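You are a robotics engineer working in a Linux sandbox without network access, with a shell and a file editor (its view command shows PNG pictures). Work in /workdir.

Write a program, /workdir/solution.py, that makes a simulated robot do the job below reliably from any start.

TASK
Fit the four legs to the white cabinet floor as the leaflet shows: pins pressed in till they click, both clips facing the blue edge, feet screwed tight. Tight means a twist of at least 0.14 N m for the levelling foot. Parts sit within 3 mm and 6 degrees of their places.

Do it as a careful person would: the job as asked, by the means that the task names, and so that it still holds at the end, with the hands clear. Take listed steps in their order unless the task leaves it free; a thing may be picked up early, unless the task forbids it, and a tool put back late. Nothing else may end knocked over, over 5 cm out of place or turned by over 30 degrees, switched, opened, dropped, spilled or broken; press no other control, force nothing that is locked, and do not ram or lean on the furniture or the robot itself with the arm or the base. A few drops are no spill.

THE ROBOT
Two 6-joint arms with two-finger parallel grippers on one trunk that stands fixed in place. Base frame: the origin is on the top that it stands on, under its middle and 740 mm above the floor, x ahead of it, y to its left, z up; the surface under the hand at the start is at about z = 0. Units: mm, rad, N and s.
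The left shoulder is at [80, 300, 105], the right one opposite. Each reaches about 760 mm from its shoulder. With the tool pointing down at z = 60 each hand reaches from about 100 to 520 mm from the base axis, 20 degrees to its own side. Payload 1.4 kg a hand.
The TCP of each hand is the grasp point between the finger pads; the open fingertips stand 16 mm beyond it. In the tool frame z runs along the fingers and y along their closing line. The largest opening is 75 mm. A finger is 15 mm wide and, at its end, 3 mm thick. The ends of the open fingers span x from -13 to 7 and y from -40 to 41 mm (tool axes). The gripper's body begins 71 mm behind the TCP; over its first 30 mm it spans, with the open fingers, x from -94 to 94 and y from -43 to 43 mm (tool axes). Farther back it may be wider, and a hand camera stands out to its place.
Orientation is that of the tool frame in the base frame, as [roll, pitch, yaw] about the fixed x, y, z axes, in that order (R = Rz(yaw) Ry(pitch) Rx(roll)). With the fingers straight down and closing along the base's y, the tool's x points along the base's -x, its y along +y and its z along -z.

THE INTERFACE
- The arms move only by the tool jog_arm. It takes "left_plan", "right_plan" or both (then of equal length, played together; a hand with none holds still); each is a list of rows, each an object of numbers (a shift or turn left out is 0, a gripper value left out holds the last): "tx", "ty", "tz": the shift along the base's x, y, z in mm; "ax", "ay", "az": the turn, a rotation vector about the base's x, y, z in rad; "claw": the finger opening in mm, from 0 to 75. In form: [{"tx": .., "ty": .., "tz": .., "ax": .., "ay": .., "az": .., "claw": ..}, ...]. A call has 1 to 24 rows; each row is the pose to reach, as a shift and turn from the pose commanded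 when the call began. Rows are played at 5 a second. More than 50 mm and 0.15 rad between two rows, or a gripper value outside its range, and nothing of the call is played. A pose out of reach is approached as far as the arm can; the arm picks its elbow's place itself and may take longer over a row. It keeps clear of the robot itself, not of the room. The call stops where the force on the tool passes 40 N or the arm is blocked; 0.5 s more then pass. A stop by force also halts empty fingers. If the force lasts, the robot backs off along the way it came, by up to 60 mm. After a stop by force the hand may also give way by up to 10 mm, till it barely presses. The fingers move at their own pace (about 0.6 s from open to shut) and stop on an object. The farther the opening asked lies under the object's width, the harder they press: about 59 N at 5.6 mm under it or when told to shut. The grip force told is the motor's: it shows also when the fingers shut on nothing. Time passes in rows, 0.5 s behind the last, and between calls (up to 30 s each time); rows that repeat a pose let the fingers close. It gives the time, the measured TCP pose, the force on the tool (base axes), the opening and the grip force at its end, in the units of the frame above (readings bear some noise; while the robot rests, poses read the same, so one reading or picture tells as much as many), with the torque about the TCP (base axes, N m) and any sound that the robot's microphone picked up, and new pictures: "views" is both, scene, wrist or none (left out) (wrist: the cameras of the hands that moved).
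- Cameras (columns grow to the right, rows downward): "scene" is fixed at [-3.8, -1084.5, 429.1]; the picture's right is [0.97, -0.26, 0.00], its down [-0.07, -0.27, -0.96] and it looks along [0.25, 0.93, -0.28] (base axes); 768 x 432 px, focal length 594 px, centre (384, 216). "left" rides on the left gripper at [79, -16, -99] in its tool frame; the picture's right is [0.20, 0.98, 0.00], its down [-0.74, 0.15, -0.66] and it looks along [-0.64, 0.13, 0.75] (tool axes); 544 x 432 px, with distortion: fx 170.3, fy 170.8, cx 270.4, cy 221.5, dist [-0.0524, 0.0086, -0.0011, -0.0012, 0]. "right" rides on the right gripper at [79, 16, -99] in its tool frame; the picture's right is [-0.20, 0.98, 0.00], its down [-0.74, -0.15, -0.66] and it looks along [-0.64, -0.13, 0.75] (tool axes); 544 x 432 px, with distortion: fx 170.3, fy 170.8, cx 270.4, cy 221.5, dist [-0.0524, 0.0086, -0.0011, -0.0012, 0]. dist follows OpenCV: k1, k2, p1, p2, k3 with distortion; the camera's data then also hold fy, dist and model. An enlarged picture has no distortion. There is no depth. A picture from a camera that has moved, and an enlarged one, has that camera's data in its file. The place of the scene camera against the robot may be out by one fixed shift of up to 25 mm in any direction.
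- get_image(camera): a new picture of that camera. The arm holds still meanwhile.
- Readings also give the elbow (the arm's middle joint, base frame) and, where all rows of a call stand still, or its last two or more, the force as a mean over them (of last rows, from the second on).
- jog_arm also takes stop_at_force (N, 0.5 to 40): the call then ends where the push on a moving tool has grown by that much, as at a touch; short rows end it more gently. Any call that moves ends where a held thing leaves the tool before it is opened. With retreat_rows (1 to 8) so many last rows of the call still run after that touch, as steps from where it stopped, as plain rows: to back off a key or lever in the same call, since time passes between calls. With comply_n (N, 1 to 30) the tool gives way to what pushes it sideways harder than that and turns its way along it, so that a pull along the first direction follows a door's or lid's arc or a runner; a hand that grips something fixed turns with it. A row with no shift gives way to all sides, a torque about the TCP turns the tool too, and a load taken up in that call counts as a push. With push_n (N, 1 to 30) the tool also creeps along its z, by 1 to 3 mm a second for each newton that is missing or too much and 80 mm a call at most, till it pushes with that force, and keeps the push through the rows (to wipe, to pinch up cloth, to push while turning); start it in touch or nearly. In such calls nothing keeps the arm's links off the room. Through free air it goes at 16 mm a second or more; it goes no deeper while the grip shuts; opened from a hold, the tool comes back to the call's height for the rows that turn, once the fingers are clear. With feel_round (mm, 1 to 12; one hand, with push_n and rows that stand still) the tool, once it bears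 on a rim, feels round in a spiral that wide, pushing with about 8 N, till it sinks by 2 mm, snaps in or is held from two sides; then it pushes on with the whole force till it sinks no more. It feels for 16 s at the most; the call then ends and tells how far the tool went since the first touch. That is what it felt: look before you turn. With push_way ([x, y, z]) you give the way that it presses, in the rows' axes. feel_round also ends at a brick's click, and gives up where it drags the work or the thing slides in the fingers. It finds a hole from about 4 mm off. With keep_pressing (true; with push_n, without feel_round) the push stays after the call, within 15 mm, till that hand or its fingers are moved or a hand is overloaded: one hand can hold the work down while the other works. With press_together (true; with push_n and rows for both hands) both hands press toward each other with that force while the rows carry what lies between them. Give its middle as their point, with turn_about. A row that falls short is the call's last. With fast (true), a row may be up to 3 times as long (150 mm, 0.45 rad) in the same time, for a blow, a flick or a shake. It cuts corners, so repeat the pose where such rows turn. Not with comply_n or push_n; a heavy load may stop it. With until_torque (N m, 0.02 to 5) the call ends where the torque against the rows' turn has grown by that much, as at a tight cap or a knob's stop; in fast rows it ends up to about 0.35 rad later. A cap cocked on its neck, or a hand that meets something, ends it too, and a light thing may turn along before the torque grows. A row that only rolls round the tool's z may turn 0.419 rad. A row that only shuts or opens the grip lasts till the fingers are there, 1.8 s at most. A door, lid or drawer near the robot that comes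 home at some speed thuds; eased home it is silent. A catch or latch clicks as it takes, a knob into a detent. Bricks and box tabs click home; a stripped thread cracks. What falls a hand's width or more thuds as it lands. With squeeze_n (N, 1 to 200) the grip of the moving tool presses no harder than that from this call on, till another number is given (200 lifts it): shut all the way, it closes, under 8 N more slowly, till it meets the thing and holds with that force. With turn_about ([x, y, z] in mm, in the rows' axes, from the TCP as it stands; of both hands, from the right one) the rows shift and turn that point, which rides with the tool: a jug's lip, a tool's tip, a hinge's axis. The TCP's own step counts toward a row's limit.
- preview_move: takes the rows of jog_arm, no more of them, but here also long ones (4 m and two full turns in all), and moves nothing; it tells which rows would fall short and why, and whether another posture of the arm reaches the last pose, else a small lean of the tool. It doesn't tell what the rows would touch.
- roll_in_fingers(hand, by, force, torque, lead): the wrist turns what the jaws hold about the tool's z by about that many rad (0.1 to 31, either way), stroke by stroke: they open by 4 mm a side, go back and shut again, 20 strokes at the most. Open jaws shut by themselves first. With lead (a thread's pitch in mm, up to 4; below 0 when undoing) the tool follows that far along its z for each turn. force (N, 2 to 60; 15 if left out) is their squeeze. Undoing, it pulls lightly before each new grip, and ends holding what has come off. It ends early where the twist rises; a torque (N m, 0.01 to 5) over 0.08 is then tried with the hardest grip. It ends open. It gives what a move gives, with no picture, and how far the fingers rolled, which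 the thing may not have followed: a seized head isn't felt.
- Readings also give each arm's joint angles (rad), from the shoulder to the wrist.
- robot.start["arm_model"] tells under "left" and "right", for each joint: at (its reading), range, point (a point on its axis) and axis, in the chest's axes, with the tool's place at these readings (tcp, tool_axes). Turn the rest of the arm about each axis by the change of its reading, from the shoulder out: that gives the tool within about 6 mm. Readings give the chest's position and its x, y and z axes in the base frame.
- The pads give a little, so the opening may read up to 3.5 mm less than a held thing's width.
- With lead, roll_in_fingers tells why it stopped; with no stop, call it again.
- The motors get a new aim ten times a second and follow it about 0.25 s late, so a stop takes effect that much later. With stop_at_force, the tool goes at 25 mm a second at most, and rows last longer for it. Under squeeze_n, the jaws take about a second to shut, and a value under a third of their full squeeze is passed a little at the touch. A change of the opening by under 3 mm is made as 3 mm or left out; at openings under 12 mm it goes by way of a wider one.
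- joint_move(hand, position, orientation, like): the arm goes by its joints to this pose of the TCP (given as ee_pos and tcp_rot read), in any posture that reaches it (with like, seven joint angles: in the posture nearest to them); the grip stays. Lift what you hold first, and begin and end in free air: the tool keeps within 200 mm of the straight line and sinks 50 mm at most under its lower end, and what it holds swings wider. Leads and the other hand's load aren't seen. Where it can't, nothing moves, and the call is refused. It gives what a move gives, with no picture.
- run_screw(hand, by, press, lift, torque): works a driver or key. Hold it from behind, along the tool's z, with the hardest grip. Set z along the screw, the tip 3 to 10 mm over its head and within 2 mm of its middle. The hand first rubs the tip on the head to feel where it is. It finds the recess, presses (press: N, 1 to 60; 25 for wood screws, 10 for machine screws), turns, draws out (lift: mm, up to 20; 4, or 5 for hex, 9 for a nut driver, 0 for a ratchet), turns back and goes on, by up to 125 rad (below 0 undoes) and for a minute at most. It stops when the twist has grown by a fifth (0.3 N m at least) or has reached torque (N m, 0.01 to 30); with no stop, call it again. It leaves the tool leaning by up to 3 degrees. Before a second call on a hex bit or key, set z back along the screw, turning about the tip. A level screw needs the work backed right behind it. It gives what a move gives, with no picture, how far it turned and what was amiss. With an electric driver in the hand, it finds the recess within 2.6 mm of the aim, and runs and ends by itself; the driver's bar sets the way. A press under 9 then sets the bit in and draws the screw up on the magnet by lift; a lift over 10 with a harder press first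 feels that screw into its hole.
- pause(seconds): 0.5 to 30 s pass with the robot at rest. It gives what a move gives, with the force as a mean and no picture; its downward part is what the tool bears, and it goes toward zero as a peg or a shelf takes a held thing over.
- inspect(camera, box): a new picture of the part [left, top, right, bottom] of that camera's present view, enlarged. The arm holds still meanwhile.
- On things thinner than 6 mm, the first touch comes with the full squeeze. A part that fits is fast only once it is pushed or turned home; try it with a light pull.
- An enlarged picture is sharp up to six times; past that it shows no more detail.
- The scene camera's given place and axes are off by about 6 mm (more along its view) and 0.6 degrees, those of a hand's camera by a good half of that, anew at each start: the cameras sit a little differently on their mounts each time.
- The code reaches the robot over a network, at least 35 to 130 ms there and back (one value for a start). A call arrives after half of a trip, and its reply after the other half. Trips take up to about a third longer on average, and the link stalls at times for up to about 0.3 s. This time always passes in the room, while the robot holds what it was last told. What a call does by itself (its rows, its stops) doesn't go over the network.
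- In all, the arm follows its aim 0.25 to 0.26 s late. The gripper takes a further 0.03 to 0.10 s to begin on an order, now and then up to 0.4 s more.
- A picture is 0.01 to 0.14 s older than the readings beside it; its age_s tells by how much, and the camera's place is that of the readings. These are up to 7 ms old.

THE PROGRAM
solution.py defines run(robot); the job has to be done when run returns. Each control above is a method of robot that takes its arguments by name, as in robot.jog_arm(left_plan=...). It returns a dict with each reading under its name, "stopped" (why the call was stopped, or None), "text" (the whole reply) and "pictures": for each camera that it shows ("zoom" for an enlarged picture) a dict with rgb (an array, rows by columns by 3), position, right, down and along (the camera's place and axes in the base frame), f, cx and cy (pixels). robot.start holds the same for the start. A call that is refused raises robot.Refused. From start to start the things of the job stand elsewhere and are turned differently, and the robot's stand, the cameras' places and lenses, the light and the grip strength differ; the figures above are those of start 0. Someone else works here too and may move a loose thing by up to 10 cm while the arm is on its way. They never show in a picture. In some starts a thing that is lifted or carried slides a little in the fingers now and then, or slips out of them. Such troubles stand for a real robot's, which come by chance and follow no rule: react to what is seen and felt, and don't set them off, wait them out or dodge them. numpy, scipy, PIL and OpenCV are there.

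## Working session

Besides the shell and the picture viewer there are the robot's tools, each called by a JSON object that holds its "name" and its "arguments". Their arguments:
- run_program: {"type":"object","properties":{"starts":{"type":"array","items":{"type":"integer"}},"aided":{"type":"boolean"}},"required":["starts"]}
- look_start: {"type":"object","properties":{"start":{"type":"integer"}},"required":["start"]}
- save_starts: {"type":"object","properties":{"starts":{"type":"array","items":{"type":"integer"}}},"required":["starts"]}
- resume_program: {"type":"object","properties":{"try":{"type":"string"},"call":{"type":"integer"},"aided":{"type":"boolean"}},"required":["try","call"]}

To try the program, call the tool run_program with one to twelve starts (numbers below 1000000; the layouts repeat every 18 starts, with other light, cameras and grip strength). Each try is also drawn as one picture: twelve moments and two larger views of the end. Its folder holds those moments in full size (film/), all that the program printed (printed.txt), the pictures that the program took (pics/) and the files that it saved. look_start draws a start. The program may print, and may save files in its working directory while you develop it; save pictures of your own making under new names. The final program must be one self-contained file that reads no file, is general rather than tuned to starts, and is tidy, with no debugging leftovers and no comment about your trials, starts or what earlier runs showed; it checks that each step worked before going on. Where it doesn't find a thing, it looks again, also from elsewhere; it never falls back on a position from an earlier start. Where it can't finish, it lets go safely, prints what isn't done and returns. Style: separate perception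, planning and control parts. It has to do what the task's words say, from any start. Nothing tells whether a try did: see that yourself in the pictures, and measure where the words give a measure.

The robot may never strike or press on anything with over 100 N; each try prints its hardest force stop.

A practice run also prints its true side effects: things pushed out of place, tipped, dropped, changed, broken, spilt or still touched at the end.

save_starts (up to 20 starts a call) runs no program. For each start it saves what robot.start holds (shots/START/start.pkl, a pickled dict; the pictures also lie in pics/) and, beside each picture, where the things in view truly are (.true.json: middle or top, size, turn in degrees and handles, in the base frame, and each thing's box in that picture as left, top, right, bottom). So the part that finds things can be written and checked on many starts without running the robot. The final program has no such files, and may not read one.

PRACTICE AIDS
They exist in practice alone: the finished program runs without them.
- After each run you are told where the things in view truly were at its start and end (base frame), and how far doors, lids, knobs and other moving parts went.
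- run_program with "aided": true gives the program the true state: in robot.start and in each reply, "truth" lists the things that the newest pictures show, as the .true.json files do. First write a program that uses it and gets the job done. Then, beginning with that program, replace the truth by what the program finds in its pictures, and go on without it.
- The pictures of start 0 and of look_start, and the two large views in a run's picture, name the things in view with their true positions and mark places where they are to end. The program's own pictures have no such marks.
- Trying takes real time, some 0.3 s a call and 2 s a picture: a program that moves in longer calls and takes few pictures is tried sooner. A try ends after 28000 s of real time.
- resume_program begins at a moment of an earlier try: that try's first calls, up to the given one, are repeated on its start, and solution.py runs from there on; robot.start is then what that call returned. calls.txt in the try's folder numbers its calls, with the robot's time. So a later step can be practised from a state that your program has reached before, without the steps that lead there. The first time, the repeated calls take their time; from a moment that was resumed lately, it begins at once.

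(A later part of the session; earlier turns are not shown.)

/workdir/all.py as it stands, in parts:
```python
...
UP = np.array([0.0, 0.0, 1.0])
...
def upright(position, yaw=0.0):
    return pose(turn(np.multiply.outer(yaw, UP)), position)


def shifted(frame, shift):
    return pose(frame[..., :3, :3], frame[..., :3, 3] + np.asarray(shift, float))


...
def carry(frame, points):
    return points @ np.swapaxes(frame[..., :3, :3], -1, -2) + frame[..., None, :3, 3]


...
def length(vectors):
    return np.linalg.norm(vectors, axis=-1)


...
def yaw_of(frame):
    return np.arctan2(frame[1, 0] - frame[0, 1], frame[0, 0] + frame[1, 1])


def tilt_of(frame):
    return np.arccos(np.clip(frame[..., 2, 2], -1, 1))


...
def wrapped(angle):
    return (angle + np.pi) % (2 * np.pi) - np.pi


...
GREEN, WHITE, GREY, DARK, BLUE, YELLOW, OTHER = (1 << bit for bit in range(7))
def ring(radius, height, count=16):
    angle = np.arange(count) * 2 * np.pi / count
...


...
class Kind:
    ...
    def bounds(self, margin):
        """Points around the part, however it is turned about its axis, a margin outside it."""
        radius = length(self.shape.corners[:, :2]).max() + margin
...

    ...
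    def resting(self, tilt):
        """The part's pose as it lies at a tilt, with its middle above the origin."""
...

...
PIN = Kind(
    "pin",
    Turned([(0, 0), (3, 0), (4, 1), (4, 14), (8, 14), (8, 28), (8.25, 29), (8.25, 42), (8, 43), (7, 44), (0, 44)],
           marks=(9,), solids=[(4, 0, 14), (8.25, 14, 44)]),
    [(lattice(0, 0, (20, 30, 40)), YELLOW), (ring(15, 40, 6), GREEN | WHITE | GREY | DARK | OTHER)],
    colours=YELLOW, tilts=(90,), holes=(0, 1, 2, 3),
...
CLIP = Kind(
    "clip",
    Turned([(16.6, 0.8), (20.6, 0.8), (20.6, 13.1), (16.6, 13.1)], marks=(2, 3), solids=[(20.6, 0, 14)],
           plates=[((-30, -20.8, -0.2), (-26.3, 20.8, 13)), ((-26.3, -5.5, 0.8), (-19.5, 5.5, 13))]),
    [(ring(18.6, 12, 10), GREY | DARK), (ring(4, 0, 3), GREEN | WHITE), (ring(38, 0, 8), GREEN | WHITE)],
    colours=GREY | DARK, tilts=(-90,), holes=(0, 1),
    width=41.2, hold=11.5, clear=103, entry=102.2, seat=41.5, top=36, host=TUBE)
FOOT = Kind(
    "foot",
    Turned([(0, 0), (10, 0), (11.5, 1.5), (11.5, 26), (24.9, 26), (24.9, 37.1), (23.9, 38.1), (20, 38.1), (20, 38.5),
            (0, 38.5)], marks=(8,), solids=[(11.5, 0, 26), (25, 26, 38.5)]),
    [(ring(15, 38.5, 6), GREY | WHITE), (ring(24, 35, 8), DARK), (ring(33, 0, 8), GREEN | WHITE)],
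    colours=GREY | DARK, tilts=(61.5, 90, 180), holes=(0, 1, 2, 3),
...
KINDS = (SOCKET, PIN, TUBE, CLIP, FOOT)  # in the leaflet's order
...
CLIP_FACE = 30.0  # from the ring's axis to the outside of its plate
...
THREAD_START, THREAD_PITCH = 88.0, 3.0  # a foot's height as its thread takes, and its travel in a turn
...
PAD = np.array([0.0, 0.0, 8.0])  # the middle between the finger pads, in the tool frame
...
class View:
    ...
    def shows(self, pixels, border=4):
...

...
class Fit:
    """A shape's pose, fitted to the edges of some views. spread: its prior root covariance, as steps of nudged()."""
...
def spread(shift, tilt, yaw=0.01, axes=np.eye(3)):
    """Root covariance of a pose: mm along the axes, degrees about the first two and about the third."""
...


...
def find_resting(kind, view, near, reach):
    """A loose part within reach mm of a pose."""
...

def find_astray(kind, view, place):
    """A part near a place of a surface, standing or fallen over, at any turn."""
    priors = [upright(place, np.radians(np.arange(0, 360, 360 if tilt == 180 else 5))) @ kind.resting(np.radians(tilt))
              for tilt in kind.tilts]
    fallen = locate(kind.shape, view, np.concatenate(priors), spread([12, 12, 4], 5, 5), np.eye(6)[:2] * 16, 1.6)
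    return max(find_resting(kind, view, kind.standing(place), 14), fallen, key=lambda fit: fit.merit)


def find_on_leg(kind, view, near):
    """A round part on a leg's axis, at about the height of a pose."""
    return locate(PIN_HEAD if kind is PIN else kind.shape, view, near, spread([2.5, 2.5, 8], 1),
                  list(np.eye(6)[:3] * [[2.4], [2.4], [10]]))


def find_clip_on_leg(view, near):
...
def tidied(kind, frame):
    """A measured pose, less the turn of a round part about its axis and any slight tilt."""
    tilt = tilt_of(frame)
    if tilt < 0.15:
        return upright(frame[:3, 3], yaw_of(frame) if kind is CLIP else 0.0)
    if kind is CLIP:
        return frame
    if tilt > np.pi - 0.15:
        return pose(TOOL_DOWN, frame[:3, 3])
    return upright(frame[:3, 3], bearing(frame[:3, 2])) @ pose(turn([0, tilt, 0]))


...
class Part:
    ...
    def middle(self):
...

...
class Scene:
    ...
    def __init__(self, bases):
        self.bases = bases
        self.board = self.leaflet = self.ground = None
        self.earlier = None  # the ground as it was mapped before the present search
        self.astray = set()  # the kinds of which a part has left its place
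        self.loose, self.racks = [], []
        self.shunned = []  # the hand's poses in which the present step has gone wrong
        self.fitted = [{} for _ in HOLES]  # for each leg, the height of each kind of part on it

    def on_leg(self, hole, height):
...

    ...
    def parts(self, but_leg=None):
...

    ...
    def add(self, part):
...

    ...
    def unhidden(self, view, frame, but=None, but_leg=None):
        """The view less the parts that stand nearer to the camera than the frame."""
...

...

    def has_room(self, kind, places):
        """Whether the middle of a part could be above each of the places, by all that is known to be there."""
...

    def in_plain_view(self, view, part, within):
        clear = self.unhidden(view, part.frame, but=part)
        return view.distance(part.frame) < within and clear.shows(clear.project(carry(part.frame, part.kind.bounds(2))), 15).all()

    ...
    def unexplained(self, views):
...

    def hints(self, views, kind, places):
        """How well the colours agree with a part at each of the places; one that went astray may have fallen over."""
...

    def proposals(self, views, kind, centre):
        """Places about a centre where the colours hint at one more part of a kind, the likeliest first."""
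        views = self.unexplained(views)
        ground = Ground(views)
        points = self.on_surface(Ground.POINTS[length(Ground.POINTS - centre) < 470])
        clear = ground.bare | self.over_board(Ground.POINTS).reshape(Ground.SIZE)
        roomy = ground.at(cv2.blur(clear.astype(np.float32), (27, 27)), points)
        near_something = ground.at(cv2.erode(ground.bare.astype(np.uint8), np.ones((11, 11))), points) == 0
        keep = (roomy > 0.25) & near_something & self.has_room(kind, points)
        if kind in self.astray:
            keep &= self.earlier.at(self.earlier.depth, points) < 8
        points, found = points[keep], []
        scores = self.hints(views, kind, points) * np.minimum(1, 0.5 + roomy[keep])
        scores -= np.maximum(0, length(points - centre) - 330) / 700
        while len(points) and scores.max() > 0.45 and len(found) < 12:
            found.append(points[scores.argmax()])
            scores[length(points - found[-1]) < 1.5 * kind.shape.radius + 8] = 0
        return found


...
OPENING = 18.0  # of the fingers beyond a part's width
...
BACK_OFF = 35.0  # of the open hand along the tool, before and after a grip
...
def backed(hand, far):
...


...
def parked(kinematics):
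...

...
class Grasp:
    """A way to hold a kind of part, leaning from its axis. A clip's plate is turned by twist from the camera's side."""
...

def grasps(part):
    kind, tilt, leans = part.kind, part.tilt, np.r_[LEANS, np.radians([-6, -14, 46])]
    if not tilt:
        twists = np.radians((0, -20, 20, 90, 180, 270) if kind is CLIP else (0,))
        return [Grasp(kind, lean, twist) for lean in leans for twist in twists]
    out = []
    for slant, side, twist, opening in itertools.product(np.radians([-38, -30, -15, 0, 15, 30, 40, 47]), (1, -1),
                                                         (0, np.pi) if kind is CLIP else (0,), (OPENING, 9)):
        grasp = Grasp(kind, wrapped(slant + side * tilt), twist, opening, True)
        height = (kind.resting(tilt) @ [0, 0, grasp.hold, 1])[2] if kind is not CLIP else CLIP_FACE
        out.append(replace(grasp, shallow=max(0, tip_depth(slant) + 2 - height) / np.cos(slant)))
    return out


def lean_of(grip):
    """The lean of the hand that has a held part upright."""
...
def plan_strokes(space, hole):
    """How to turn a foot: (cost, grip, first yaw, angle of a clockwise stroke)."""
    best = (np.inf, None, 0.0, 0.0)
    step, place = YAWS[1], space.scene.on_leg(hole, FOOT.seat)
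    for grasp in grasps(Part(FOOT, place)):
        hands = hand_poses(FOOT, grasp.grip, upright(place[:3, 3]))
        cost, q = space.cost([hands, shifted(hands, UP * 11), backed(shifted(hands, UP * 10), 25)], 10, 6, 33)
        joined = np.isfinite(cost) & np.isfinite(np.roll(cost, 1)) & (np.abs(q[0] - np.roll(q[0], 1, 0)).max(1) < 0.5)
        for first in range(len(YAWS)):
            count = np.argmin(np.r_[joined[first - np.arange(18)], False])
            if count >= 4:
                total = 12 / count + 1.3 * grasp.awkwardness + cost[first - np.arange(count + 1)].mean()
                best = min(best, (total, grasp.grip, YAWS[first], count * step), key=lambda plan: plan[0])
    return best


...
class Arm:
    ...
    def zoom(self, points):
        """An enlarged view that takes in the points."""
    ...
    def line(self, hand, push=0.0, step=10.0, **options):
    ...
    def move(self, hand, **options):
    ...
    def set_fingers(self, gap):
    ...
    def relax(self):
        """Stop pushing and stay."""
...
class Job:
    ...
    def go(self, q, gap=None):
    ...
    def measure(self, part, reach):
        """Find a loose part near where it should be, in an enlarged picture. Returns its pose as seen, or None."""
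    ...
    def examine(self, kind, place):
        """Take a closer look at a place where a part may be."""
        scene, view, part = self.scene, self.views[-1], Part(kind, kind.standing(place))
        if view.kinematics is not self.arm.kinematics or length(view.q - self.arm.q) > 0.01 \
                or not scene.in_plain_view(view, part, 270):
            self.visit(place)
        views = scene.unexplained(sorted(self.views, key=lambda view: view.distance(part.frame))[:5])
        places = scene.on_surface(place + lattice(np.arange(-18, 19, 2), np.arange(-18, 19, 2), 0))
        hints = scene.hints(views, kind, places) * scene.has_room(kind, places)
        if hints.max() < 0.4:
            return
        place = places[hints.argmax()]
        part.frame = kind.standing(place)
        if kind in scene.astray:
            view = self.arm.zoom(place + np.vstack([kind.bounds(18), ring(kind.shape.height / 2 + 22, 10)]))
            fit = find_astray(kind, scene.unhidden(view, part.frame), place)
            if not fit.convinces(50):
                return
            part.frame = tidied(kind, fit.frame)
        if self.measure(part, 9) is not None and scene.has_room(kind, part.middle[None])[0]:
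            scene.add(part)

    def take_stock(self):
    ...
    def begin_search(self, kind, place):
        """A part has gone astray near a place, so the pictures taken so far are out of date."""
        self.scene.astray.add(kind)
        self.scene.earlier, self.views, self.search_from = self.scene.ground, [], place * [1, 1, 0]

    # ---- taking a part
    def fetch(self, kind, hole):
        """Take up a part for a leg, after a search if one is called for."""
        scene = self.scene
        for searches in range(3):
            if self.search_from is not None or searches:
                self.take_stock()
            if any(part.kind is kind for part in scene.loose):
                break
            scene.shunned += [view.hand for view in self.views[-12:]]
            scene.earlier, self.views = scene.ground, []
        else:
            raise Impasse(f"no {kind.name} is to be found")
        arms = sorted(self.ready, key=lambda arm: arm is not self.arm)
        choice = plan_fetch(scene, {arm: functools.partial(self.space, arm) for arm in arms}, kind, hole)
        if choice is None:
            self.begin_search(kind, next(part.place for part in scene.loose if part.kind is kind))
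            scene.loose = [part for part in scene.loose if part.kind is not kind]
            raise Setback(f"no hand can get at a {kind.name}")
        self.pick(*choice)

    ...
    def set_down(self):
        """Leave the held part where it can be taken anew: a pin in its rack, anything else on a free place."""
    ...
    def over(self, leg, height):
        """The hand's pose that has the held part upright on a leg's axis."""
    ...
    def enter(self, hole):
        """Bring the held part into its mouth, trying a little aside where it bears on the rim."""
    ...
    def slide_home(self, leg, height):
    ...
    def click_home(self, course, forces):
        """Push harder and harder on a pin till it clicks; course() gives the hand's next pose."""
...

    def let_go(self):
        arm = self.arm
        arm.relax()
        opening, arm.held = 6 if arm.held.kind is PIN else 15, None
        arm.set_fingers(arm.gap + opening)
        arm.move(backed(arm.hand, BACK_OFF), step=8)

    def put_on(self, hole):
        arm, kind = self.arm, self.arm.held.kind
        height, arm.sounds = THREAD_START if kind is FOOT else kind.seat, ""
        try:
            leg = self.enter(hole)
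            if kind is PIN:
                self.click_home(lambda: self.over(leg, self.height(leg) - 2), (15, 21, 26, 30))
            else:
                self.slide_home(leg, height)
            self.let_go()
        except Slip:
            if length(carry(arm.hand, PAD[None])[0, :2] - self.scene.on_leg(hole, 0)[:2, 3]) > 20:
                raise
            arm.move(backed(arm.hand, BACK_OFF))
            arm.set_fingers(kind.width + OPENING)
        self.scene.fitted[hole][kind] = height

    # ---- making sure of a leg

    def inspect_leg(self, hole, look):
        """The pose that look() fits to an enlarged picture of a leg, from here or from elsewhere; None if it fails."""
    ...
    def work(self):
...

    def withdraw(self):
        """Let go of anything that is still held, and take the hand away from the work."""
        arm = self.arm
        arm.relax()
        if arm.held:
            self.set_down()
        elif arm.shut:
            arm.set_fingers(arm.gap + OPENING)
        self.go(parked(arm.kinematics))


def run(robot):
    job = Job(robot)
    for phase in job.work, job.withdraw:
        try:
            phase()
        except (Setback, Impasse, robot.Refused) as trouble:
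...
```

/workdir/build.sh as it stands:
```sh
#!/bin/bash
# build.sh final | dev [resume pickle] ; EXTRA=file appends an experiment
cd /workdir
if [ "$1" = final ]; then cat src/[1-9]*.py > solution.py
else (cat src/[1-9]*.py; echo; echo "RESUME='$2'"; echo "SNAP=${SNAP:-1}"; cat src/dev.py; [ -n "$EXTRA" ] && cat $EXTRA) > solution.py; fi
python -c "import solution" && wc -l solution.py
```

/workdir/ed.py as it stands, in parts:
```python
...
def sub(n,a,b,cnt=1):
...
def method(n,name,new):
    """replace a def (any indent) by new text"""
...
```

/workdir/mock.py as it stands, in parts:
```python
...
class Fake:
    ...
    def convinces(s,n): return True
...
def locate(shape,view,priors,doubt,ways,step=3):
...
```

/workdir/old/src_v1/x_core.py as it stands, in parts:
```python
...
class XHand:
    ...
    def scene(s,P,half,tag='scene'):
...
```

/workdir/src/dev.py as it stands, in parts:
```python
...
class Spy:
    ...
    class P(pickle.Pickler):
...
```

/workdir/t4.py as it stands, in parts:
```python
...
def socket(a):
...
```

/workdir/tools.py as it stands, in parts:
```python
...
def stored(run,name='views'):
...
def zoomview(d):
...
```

```bash
cd /workdir && cp -r src old/src_v7 && cat > p9.py <<'E'
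from ed import *
# clips always land flat
sub('20','colours=GREY | DARK, tilts=(-90,), holes=(0, 1),','colours=GREY | DARK, tilts=(), holes=(0, 1),')
sub('50','''    for slant, side, twist, opening in itertools.product(np.radians([-38, -30, -15, 0, 15, 30, 40, 47]), (1, -1),
                                                         (0, np.pi) if kind is CLIP else (0,), (OPENING, 9)):
        grasp = Grasp(kind, wrapped(slant + side * tilt), twist, opening, True)
        height = (kind.resting(tilt) @ [0, 0, grasp.hold, 1])[2] if kind is not CLIP else CLIP_FACE
''','''    for slant, side, opening in itertools.product(np.radians([-38, -30, -15, 0, 15, 30, 40, 47]), (1, -1), openings):
        grasp = Grasp(kind, wrapped(slant + side * tilt), 0.0, opening, True)
        height = (kind.resting(tilt) @ [0, 0, grasp.hold, 1])[2]
''')
sub('50','''def grasps(part):
''','''def grasps(part, openings=(OPENING, 9)):
''')
sub('50','return [Grasp(kind, lean, twist) for lean in leans for twist in twists]','return [Grasp(kind, *way) for way in itertools.product(leans, twists, openings)]')
sub('50','for grasp in grasps(Part(FOOT, place)):','for grasp in grasps(Part(FOOT, place), [OPENING]):')
method('30','find_astray','''
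def find_astray(kind, view, place):
    """The pose of a part near a place of a surface, standing, fallen over or leaning on something; None if none shows."""
    standing = [upright(place)] + [kind.standing(place)] * (kind.rest > 0)
    best = max((find_resting(kind, view, near, 28) for near in standing), key=lambda fit: fit.merit)
    for tilts, step in (kind.tilts, 5), (range(12, 125, 16), 10):
        if kind.tilts and not (step > 5 and best.convinces(50)):
            priors = [upright(place, np.radians(np.arange(0, 360, 360 if tilt == 180 else step)))
                      @ kind.resting(np.radians(tilt)) for tilt in tilts]
            fit = locate(kind.shape, view, np.concatenate(priors), spread([12, 12, 6], 6, 6), np.eye(6)[:2] * 16, 1.6)
            if fit.support > Fit.ENOUGH + 0.1 and fit.merit > best.merit:
                best = fit
    return tidied(kind, best.frame) if best.convinces(50) else None
''')
sub('30','''    if tilt < 0.15:
        return upright(frame[:3, 3], yaw_of(frame) if kind is CLIP else 0.0)
    if kind is CLIP:
        return frame
''','''    if kind is CLIP:
        return upright(frame[:3, 3], yaw_of(frame))
    if tilt < 0.1:
        return upright(frame[:3, 3])
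''')
sub('70','''        if hints.max() < 0.4:
            return
        place = places[hints.argmax()]
        part.frame = kind.standing(place)
        if kind in scene.astray:
            view = self.arm.zoom(place + np.vstack([kind.bounds(18), ring(kind.shape.height / 2 + 22, 10)]))
            fit = find_astray(kind, scene.unhidden(view, part.frame), place)
            if not fit.convinces(50):
                return
            part.frame = tidied(kind, fit.frame)
        if self.measure(part, 9) is not None and scene.has_room(kind, part.middle[None])[0]:
            scene.add(part)
''','''        if hints.max() < 0.4:
            return
        place = places[hints.argmax()]
        part.frame = kind.standing(place)
        if kind in scene.astray:
            view = self.arm.zoom(place + np.vstack([kind.bounds(28), ring(kind.shape.height / 2 + 22, 10)]))
            part.frame = find_astray(kind, scene.unexplained([view])[0], place)
        if part.frame is not None and self.measure(part, 9) is not None and scene.is_new(part):
            scene.add(part)
''')
sub('40','''    def in_plain_view(''','''    def is_new(self, part):
        return all(length(part.middle - other.middle) > 0.5 * (part.kind.shape.radius + other.kind.shape.radius)
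                   for other in self.parts())

    def within_reach(self, places):
        return (places[:, 0] > self.bases[:, 0].min() - 20) & (length(places[:, None, :2] - self.bases).min(1) < 620)

    def in_plain_view(''')
sub('40','keep = (roomy > 0.25) & near_something & self.has_room(kind, points)','keep = (roomy > 0.25) & near_something & self.has_room(kind, points) & self.within_reach(points)')
sub('40','''        scores -= np.maximum(0, length(points - centre) - 330) / 700
''','''        scores -= np.maximum(0, length(points - centre) - 330) / 700
        if kind in self.astray:
            scores += 0.2 * np.exp(-length((points - centre)[:, :2]) / 60)
''')
sub('40','self.earlier = None  # the ground as it was mapped before the present search','self.earlier = None  # the ground as it was mapped before the first search')
sub('70','''        self.scene.earlier, self.views, self.search_from = self.scene.ground, [], place * [1, 1, 0]
''','''        self.search_from = place * [1, 1, 0]
        self.discard_views()

    def discard_views(self):
        self.scene.earlier, self.views = self.scene.earlier or self.scene.ground, []
''')
sub('70','''            scene.earlier, self.views = scene.ground, []
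''','''            self.discard_views()
''')
method('70','let_go','''
    def let_go(self):
        """Open the fingers and draw them back; from a pin they first rise, as they may be inside a socket."""
        arm, kind = self.arm, self.arm.held.kind
        arm.held = None
        arm.relax()
        arm.set_fingers(arm.gap + (6 if kind is PIN else 15))
        if kind is PIN:
            arm.move(shifted(arm.hand, UP * 12), step=6)
        arm.move(backed(arm.hand, BACK_OFF - 12 * (kind is PIN)), step=8)
''')
method('70','put_on','''
    def put_on(self, hole):
        """Put the held part on a leg. A pin that is held from the side is left to be pressed home afterward."""
        arm, kind = self.arm, self.arm.held.kind
        height, arm.sounds = THREAD_START if kind is FOOT else kind.seat, ""
        try:
            leg = self.enter(hole)
            if kind is not PIN:
                self.slide_home(leg, height)
            elif abs(lean_of(arm.held.frame)) < 0.6:
                self.click_home(lambda: self.over(leg, self.height(leg) - 2), (15, 21, 26, 30))
        except Slip:
            if length(carry(arm.hand, PAD[None])[0, :2] - self.scene.on_leg(hole, 0)[:2, 3]) > 20:
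                raise
            arm.move(backed(arm.hand, BACK_OFF))
            arm.set_fingers(kind.width + OPENING)
        self.scene.fitted[hole][kind] = height
        if arm.held:
            self.let_go()
''')
method('70','withdraw','''
    def withdraw(self):
        """Let go of anything that is still held, if need be where it is, and take the hand away from the work."""
        arm = self.arm
        arm.relax()
        with contextlib.suppress(Setback):
            if arm.held:
                self.set_down()
        if arm.held:
            lowest = carry(arm.load, arm.held.kind.shape.corners)[:, 2].min()
            arm.line(shifted(arm.hand, -UP * lowest), step=3, stop_at_force=8)
            self.let_go()
        elif arm.shut:
            arm.set_fingers(arm.gap + OPENING)
        self.go(parked(arm.kinematics))
''')
E
python p9.py && ./build.sh dev && cat mock.py | head -80
```

```text
2379 solution.py
"""Logic and planning check without the simulator: ideal robot, vision returns its prior."""
import sys,os,pickle,glob,json,types,time
os.makedirs('/workdir/tmp/mock',exist_ok=True);os.chdir('/workdir/tmp/mock')
src=''.join(open(f).read() for f in sorted(glob.glob('/workdir/src/[1-9]*.py')))
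open('/workdir/all.py','w').write(src);exec(compile(src,'/workdir/all.py','exec'))
np.set_printoptions(precision=1,suppress=True,linewidth=190,legacy='1.25')
NM={'socket':'leg socket','pin':'locking pin','tube':'leg tube','clip':'toe kick clip','foot':'levelling foot'}
def truth_of(n):
    out={}
    for f in glob.glob(f'/workdir/shots/{n}/pics/*.true.json'):
        t=json.load(open(f));t=t if isinstance(t,list) else t.get('things',t)
        for x in t: out[x['name'],tuple(x['centre'])]=x
    return list(out.values())
class Mock:
    class Refused(Exception): pass
    def __init__(s,n):
        s.start=pickle.load(open(f'/workdir/shots/{n}/start.pkl','rb'));s.r=dict(s.start);s.t=0;s.calls=0;s.job=None;s.log=[];s.fast=0
        s.K={h:Kinematics(s.start,h) for h in ('left','right')};s.q={h:np.array(s.start[h+'_joint angles'])[Kinematics.JOINTS] for h in s.K}
        s.cmd={h:pose(Rotation.from_euler('xyz',s.start[h+'_tcp_rot']).as_matrix(),s.start[h+'_ee_pos']) for h in s.K};s.minclear=99
    def jog_arm(s,left_plan=None,right_plan=None,**o):
        h='left' if left_plan else 'right';rows=left_plan or right_plan;assert 1<=len(rows)<=24;s.calls+=1;s.t+=.2*len(rows)+.7
        base=s.cmd[h];prev=base;r=s.r;r['stopped']=None;r['heard']=None;arm=s.job.arm;k=3 if o.get('fast') else 1
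        if 'until_torque' in o and s.job.scene.fitted[s.job.steps[0][2]][FOOT]<=FOOT.seat+.01: rows=rows[:2];r['stopped']='the torque grew'
        for row in rows:
            v=np.array([row[a] for a in Arm.ROW_KEYS])*np.repeat([1,LEVER],3);p=nudged(base,v);d=difference(p,prev);prev=p
            assert length(d[:3])<50*k and length(d[3:])<.15*LEVER*k,d
            for _ in range(3): s.q[h]=s.K[h].toward(s.q[h],p)[0]
            if 'claw' in row: r[h+'_finger_gap']=row['claw'] or s.width()
        s.cmd[h]=p;q=s.q[h]
        if s.K[h].room(q)<-.025: print('AIM BEYOND LIMIT',np.degrees(q))
        if arm.push: q=arm.goal+arm.lead if not r['stopped'] else arm.q
        if arm.push>20: r['heard']='snap'
        if r['stopped']: s.cmd[h]=s.K[h].read_pose(q);s.q[h]=q
        q=q-arm.lead*.8;p=s.K[h].read_pose(q)
        r[h+'_ee_pos']=p[:3,3];r[h+'_tcp_rot']=Rotation.from_matrix(p[:3,:3]).as_euler('xyz');r[h+'_joint angles']=np.insert(q,2,0)
        return dict(r)
    def width(s):
        f=sys._getframe()
        while f:
            if f.f_code.co_name=='pick': return f.f_locals['grasp'].width-1
            if f.f_code.co_name=='screw': return 48
            f=f.f_back
        return 0
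    def get_image(s,camera): s.calls+=1;return dict(pictures={camera:s.start['pictures'][camera]})
    def inspect(s,camera,box): s.calls+=1;return dict(pictures={'zoom':s.start['pictures'][camera]})
class Fake:
    def __init__(s,f): s.frame=f;s.support=.8;s.count=100;s.merit=50
    def convinces(s,n): return True
find_plate=lambda view,fit:fit
def locate(shape,view,priors,doubt,ways,step=3):
    P=np.reshape(priors,(-1,4,4));f=prior=P[len(P)//2]
    if shape is CLIP_RING and R.job.steps[0][0]=='straighten' and R.job.steps[0] not in R.log: R.log.append(R.job.steps[0]);f=prior@upright(np.zeros(3),-.12)
    return Fake(f)
_f=Arm.follow
def follow(s,rows,*a,**k): s.goal=rows[-1];return _f(s,rows,*a,**k)
Arm.follow=follow
Scene.looks_right=lambda *a:True
def survey(s):
    sc=s.scene;T=truth_of(N);b=[x for x in T if x['name']=='cabinet floor'][0];sc.board=upright([*b['centre'][:2],0],np.radians(b['yaw']+90))
    for k in KINDS:
        for x in T:
            if x['name']==NM[k.name]: sc.add(Part(k,upright([*x['centre'][:2],k.rest],np.radians(x['yaw']+90)*(k is CLIP))))
    B=sc.board[:3,3];px=195 if N in (0,5,13,16) else 145 if B[0]<290 else 195;px=sc.racks[0][0] if sc.racks else px
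    top=max([r[1] for r in sc.racks],default=B[1]-180)
    while top+46<B[1]-160: top+=46
    C={PIN:[(px-B[0],top-46*i-B[1]) for i in range(4)],FOOT:[(x,y) for x in (45,125,180) for y in (-200,-300)],CLIP:[(x,y) for x in (-45,0) for y in (-200,-300)],SOCKET:[(x,y) for x in (-20,-100,-180) for y in (190,280)],TUBE:[(x,y) for x in (60,130,180) for y in (190,280)]}
    for k in KINDS:
        for x,y in C[k]:
            p=B+[x,y,k.rest]
            if sc.lacking(k)>0 and all(length(p[:2]-o.place[:2])>(30 if k is PIN else 65) for o in sc.loose): sc.add(Part(k,upright(p)))
    pins=np.array(sc.racks);sc.leaflet=upright([pins[0,0]+295,pins[:,1].max()+111,0],0.)
    s.ready=[s.arms[0]]+([s.arms[1]] if length(sc.board[:2,3]-s.arms[1].kinematics.base)<570 else [])
    for a in s.arms: s.arm=a;s.go(parked(a.kinematics))
    sc.map_ground([]);sc.ground.depth[:]=-200;print('lacking',[sc.lacking(k) for k in KINDS],end=' ')
Job.survey=survey
_rec=Job.recover
def recover(s,e,*a,**k): print('\n  SETBACK',s.steps[0][0],s.steps[0][1].name,s.steps[0][2],e,end='');_rec(s,e,*a,**k)
Job.recover=recover
_low=Space.low_route
def low_route(s,a,b):
```

```bash
cd /workdir && cat > t20.py <<'E'
from tools import *
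for n,i in ((205,59),(201,81),(211,67),(210,240),(210,314),(201,302),(201,324),(198,438),(199,240),(211,75)):
    d=[x for x in stored(f'028_start{n}') if x['n']==i][0];k=next(k for k in KINDS if k.name==d['name']);P=np.reshape(d['priors'],(-1,4,4))
    mid=P[:72,:3,3].mean(0);place=np.r_[mid[:2],18*(carry(P[0],k.shape.corners)[:,2].min()>9)];t=time.time()
    f=find_astray(k,zoomview(d),place)
    print(n,i,k.name,place,None if f is None else (f[:3,3],np.degrees(tilt_of(f)).round(),round(float(find_resting(k,zoomview(d),f,9).support),2)),f'{time.time()-t:.1f}s')
E
python t20.py; (timeout 280 python mock.py 0 3 | cut -c1-300)
```

```text
205 59 socket [344. 458.   0.] (array([337.62, 460.84,   0.52]), 9.0, 0.77) 4.7s
201 81 socket [280. 606.   0.] (array([278.54, 619.16,   0.94]), 10.0, 0.73) 4.6s
211 67 socket [240. 222.   0.] (array([240.75, 213.4 ,   1.75]), 17.0, 0.7) 4.6s
210 240 pin [210. 134.  18.] (array([210.41, 136.14,  18.19]), 0.0, 0.86) 1.1s
210 314 tube [446. 324.   0.] (array([416.76, 315.65,  13.94]), 65.0, 0.8) 4.2s
201 302 tube [376. 662.   0.] (array([370.04, 639.32,  -0.22]), 0.0, 0.61) 1.2s
201 324 tube [386. 554.   0.] (array([366.84, 572.67,  -0.08]), 0.0, 0.78) 1.0s
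198 438 foot [312.  92.  18.] (array([307.65, 117.52,  29.65]), 62.0, 0.59) 1.9s
199 240 clip [168. 122.   0.] None 0.1s
211 75 socket [-20. 428.   0.] None 4.4s
0: lacking [0, 0, 0, 0, 0] l0 l0 l0 l0 l10 r0 l0 r0 l0 l20 l0 l0 l15 r0 l20 [l sweep170 lean10] r20 [r sweep120 lean20] r20 [l sweep180 lean0] r10 [r sweep180 lean0] [r drag0] [r drag0] [l drag0] [l drag0] All four legs are fitted.
calls 629 sim 1058 cpu 45
3: lacking [0, 0, 0, 0, 0] l0 l0 l0 l0 l0 l0 l0 l0 l10 l38 l0 l10 l0 l0 l10 [l sweep150 lean10] l10 [l sweep180 lean10] l0 [l sweep180 lean0] l10 [l sweep180 lean0] [l drag0] [l drag0] [l drag0] [l drag0] All four legs are fitted.
calls 607 sim 999 cpu 36
```

```bash
cd /workdir && ./build.sh dev
```

```text
2379 solution.py
```

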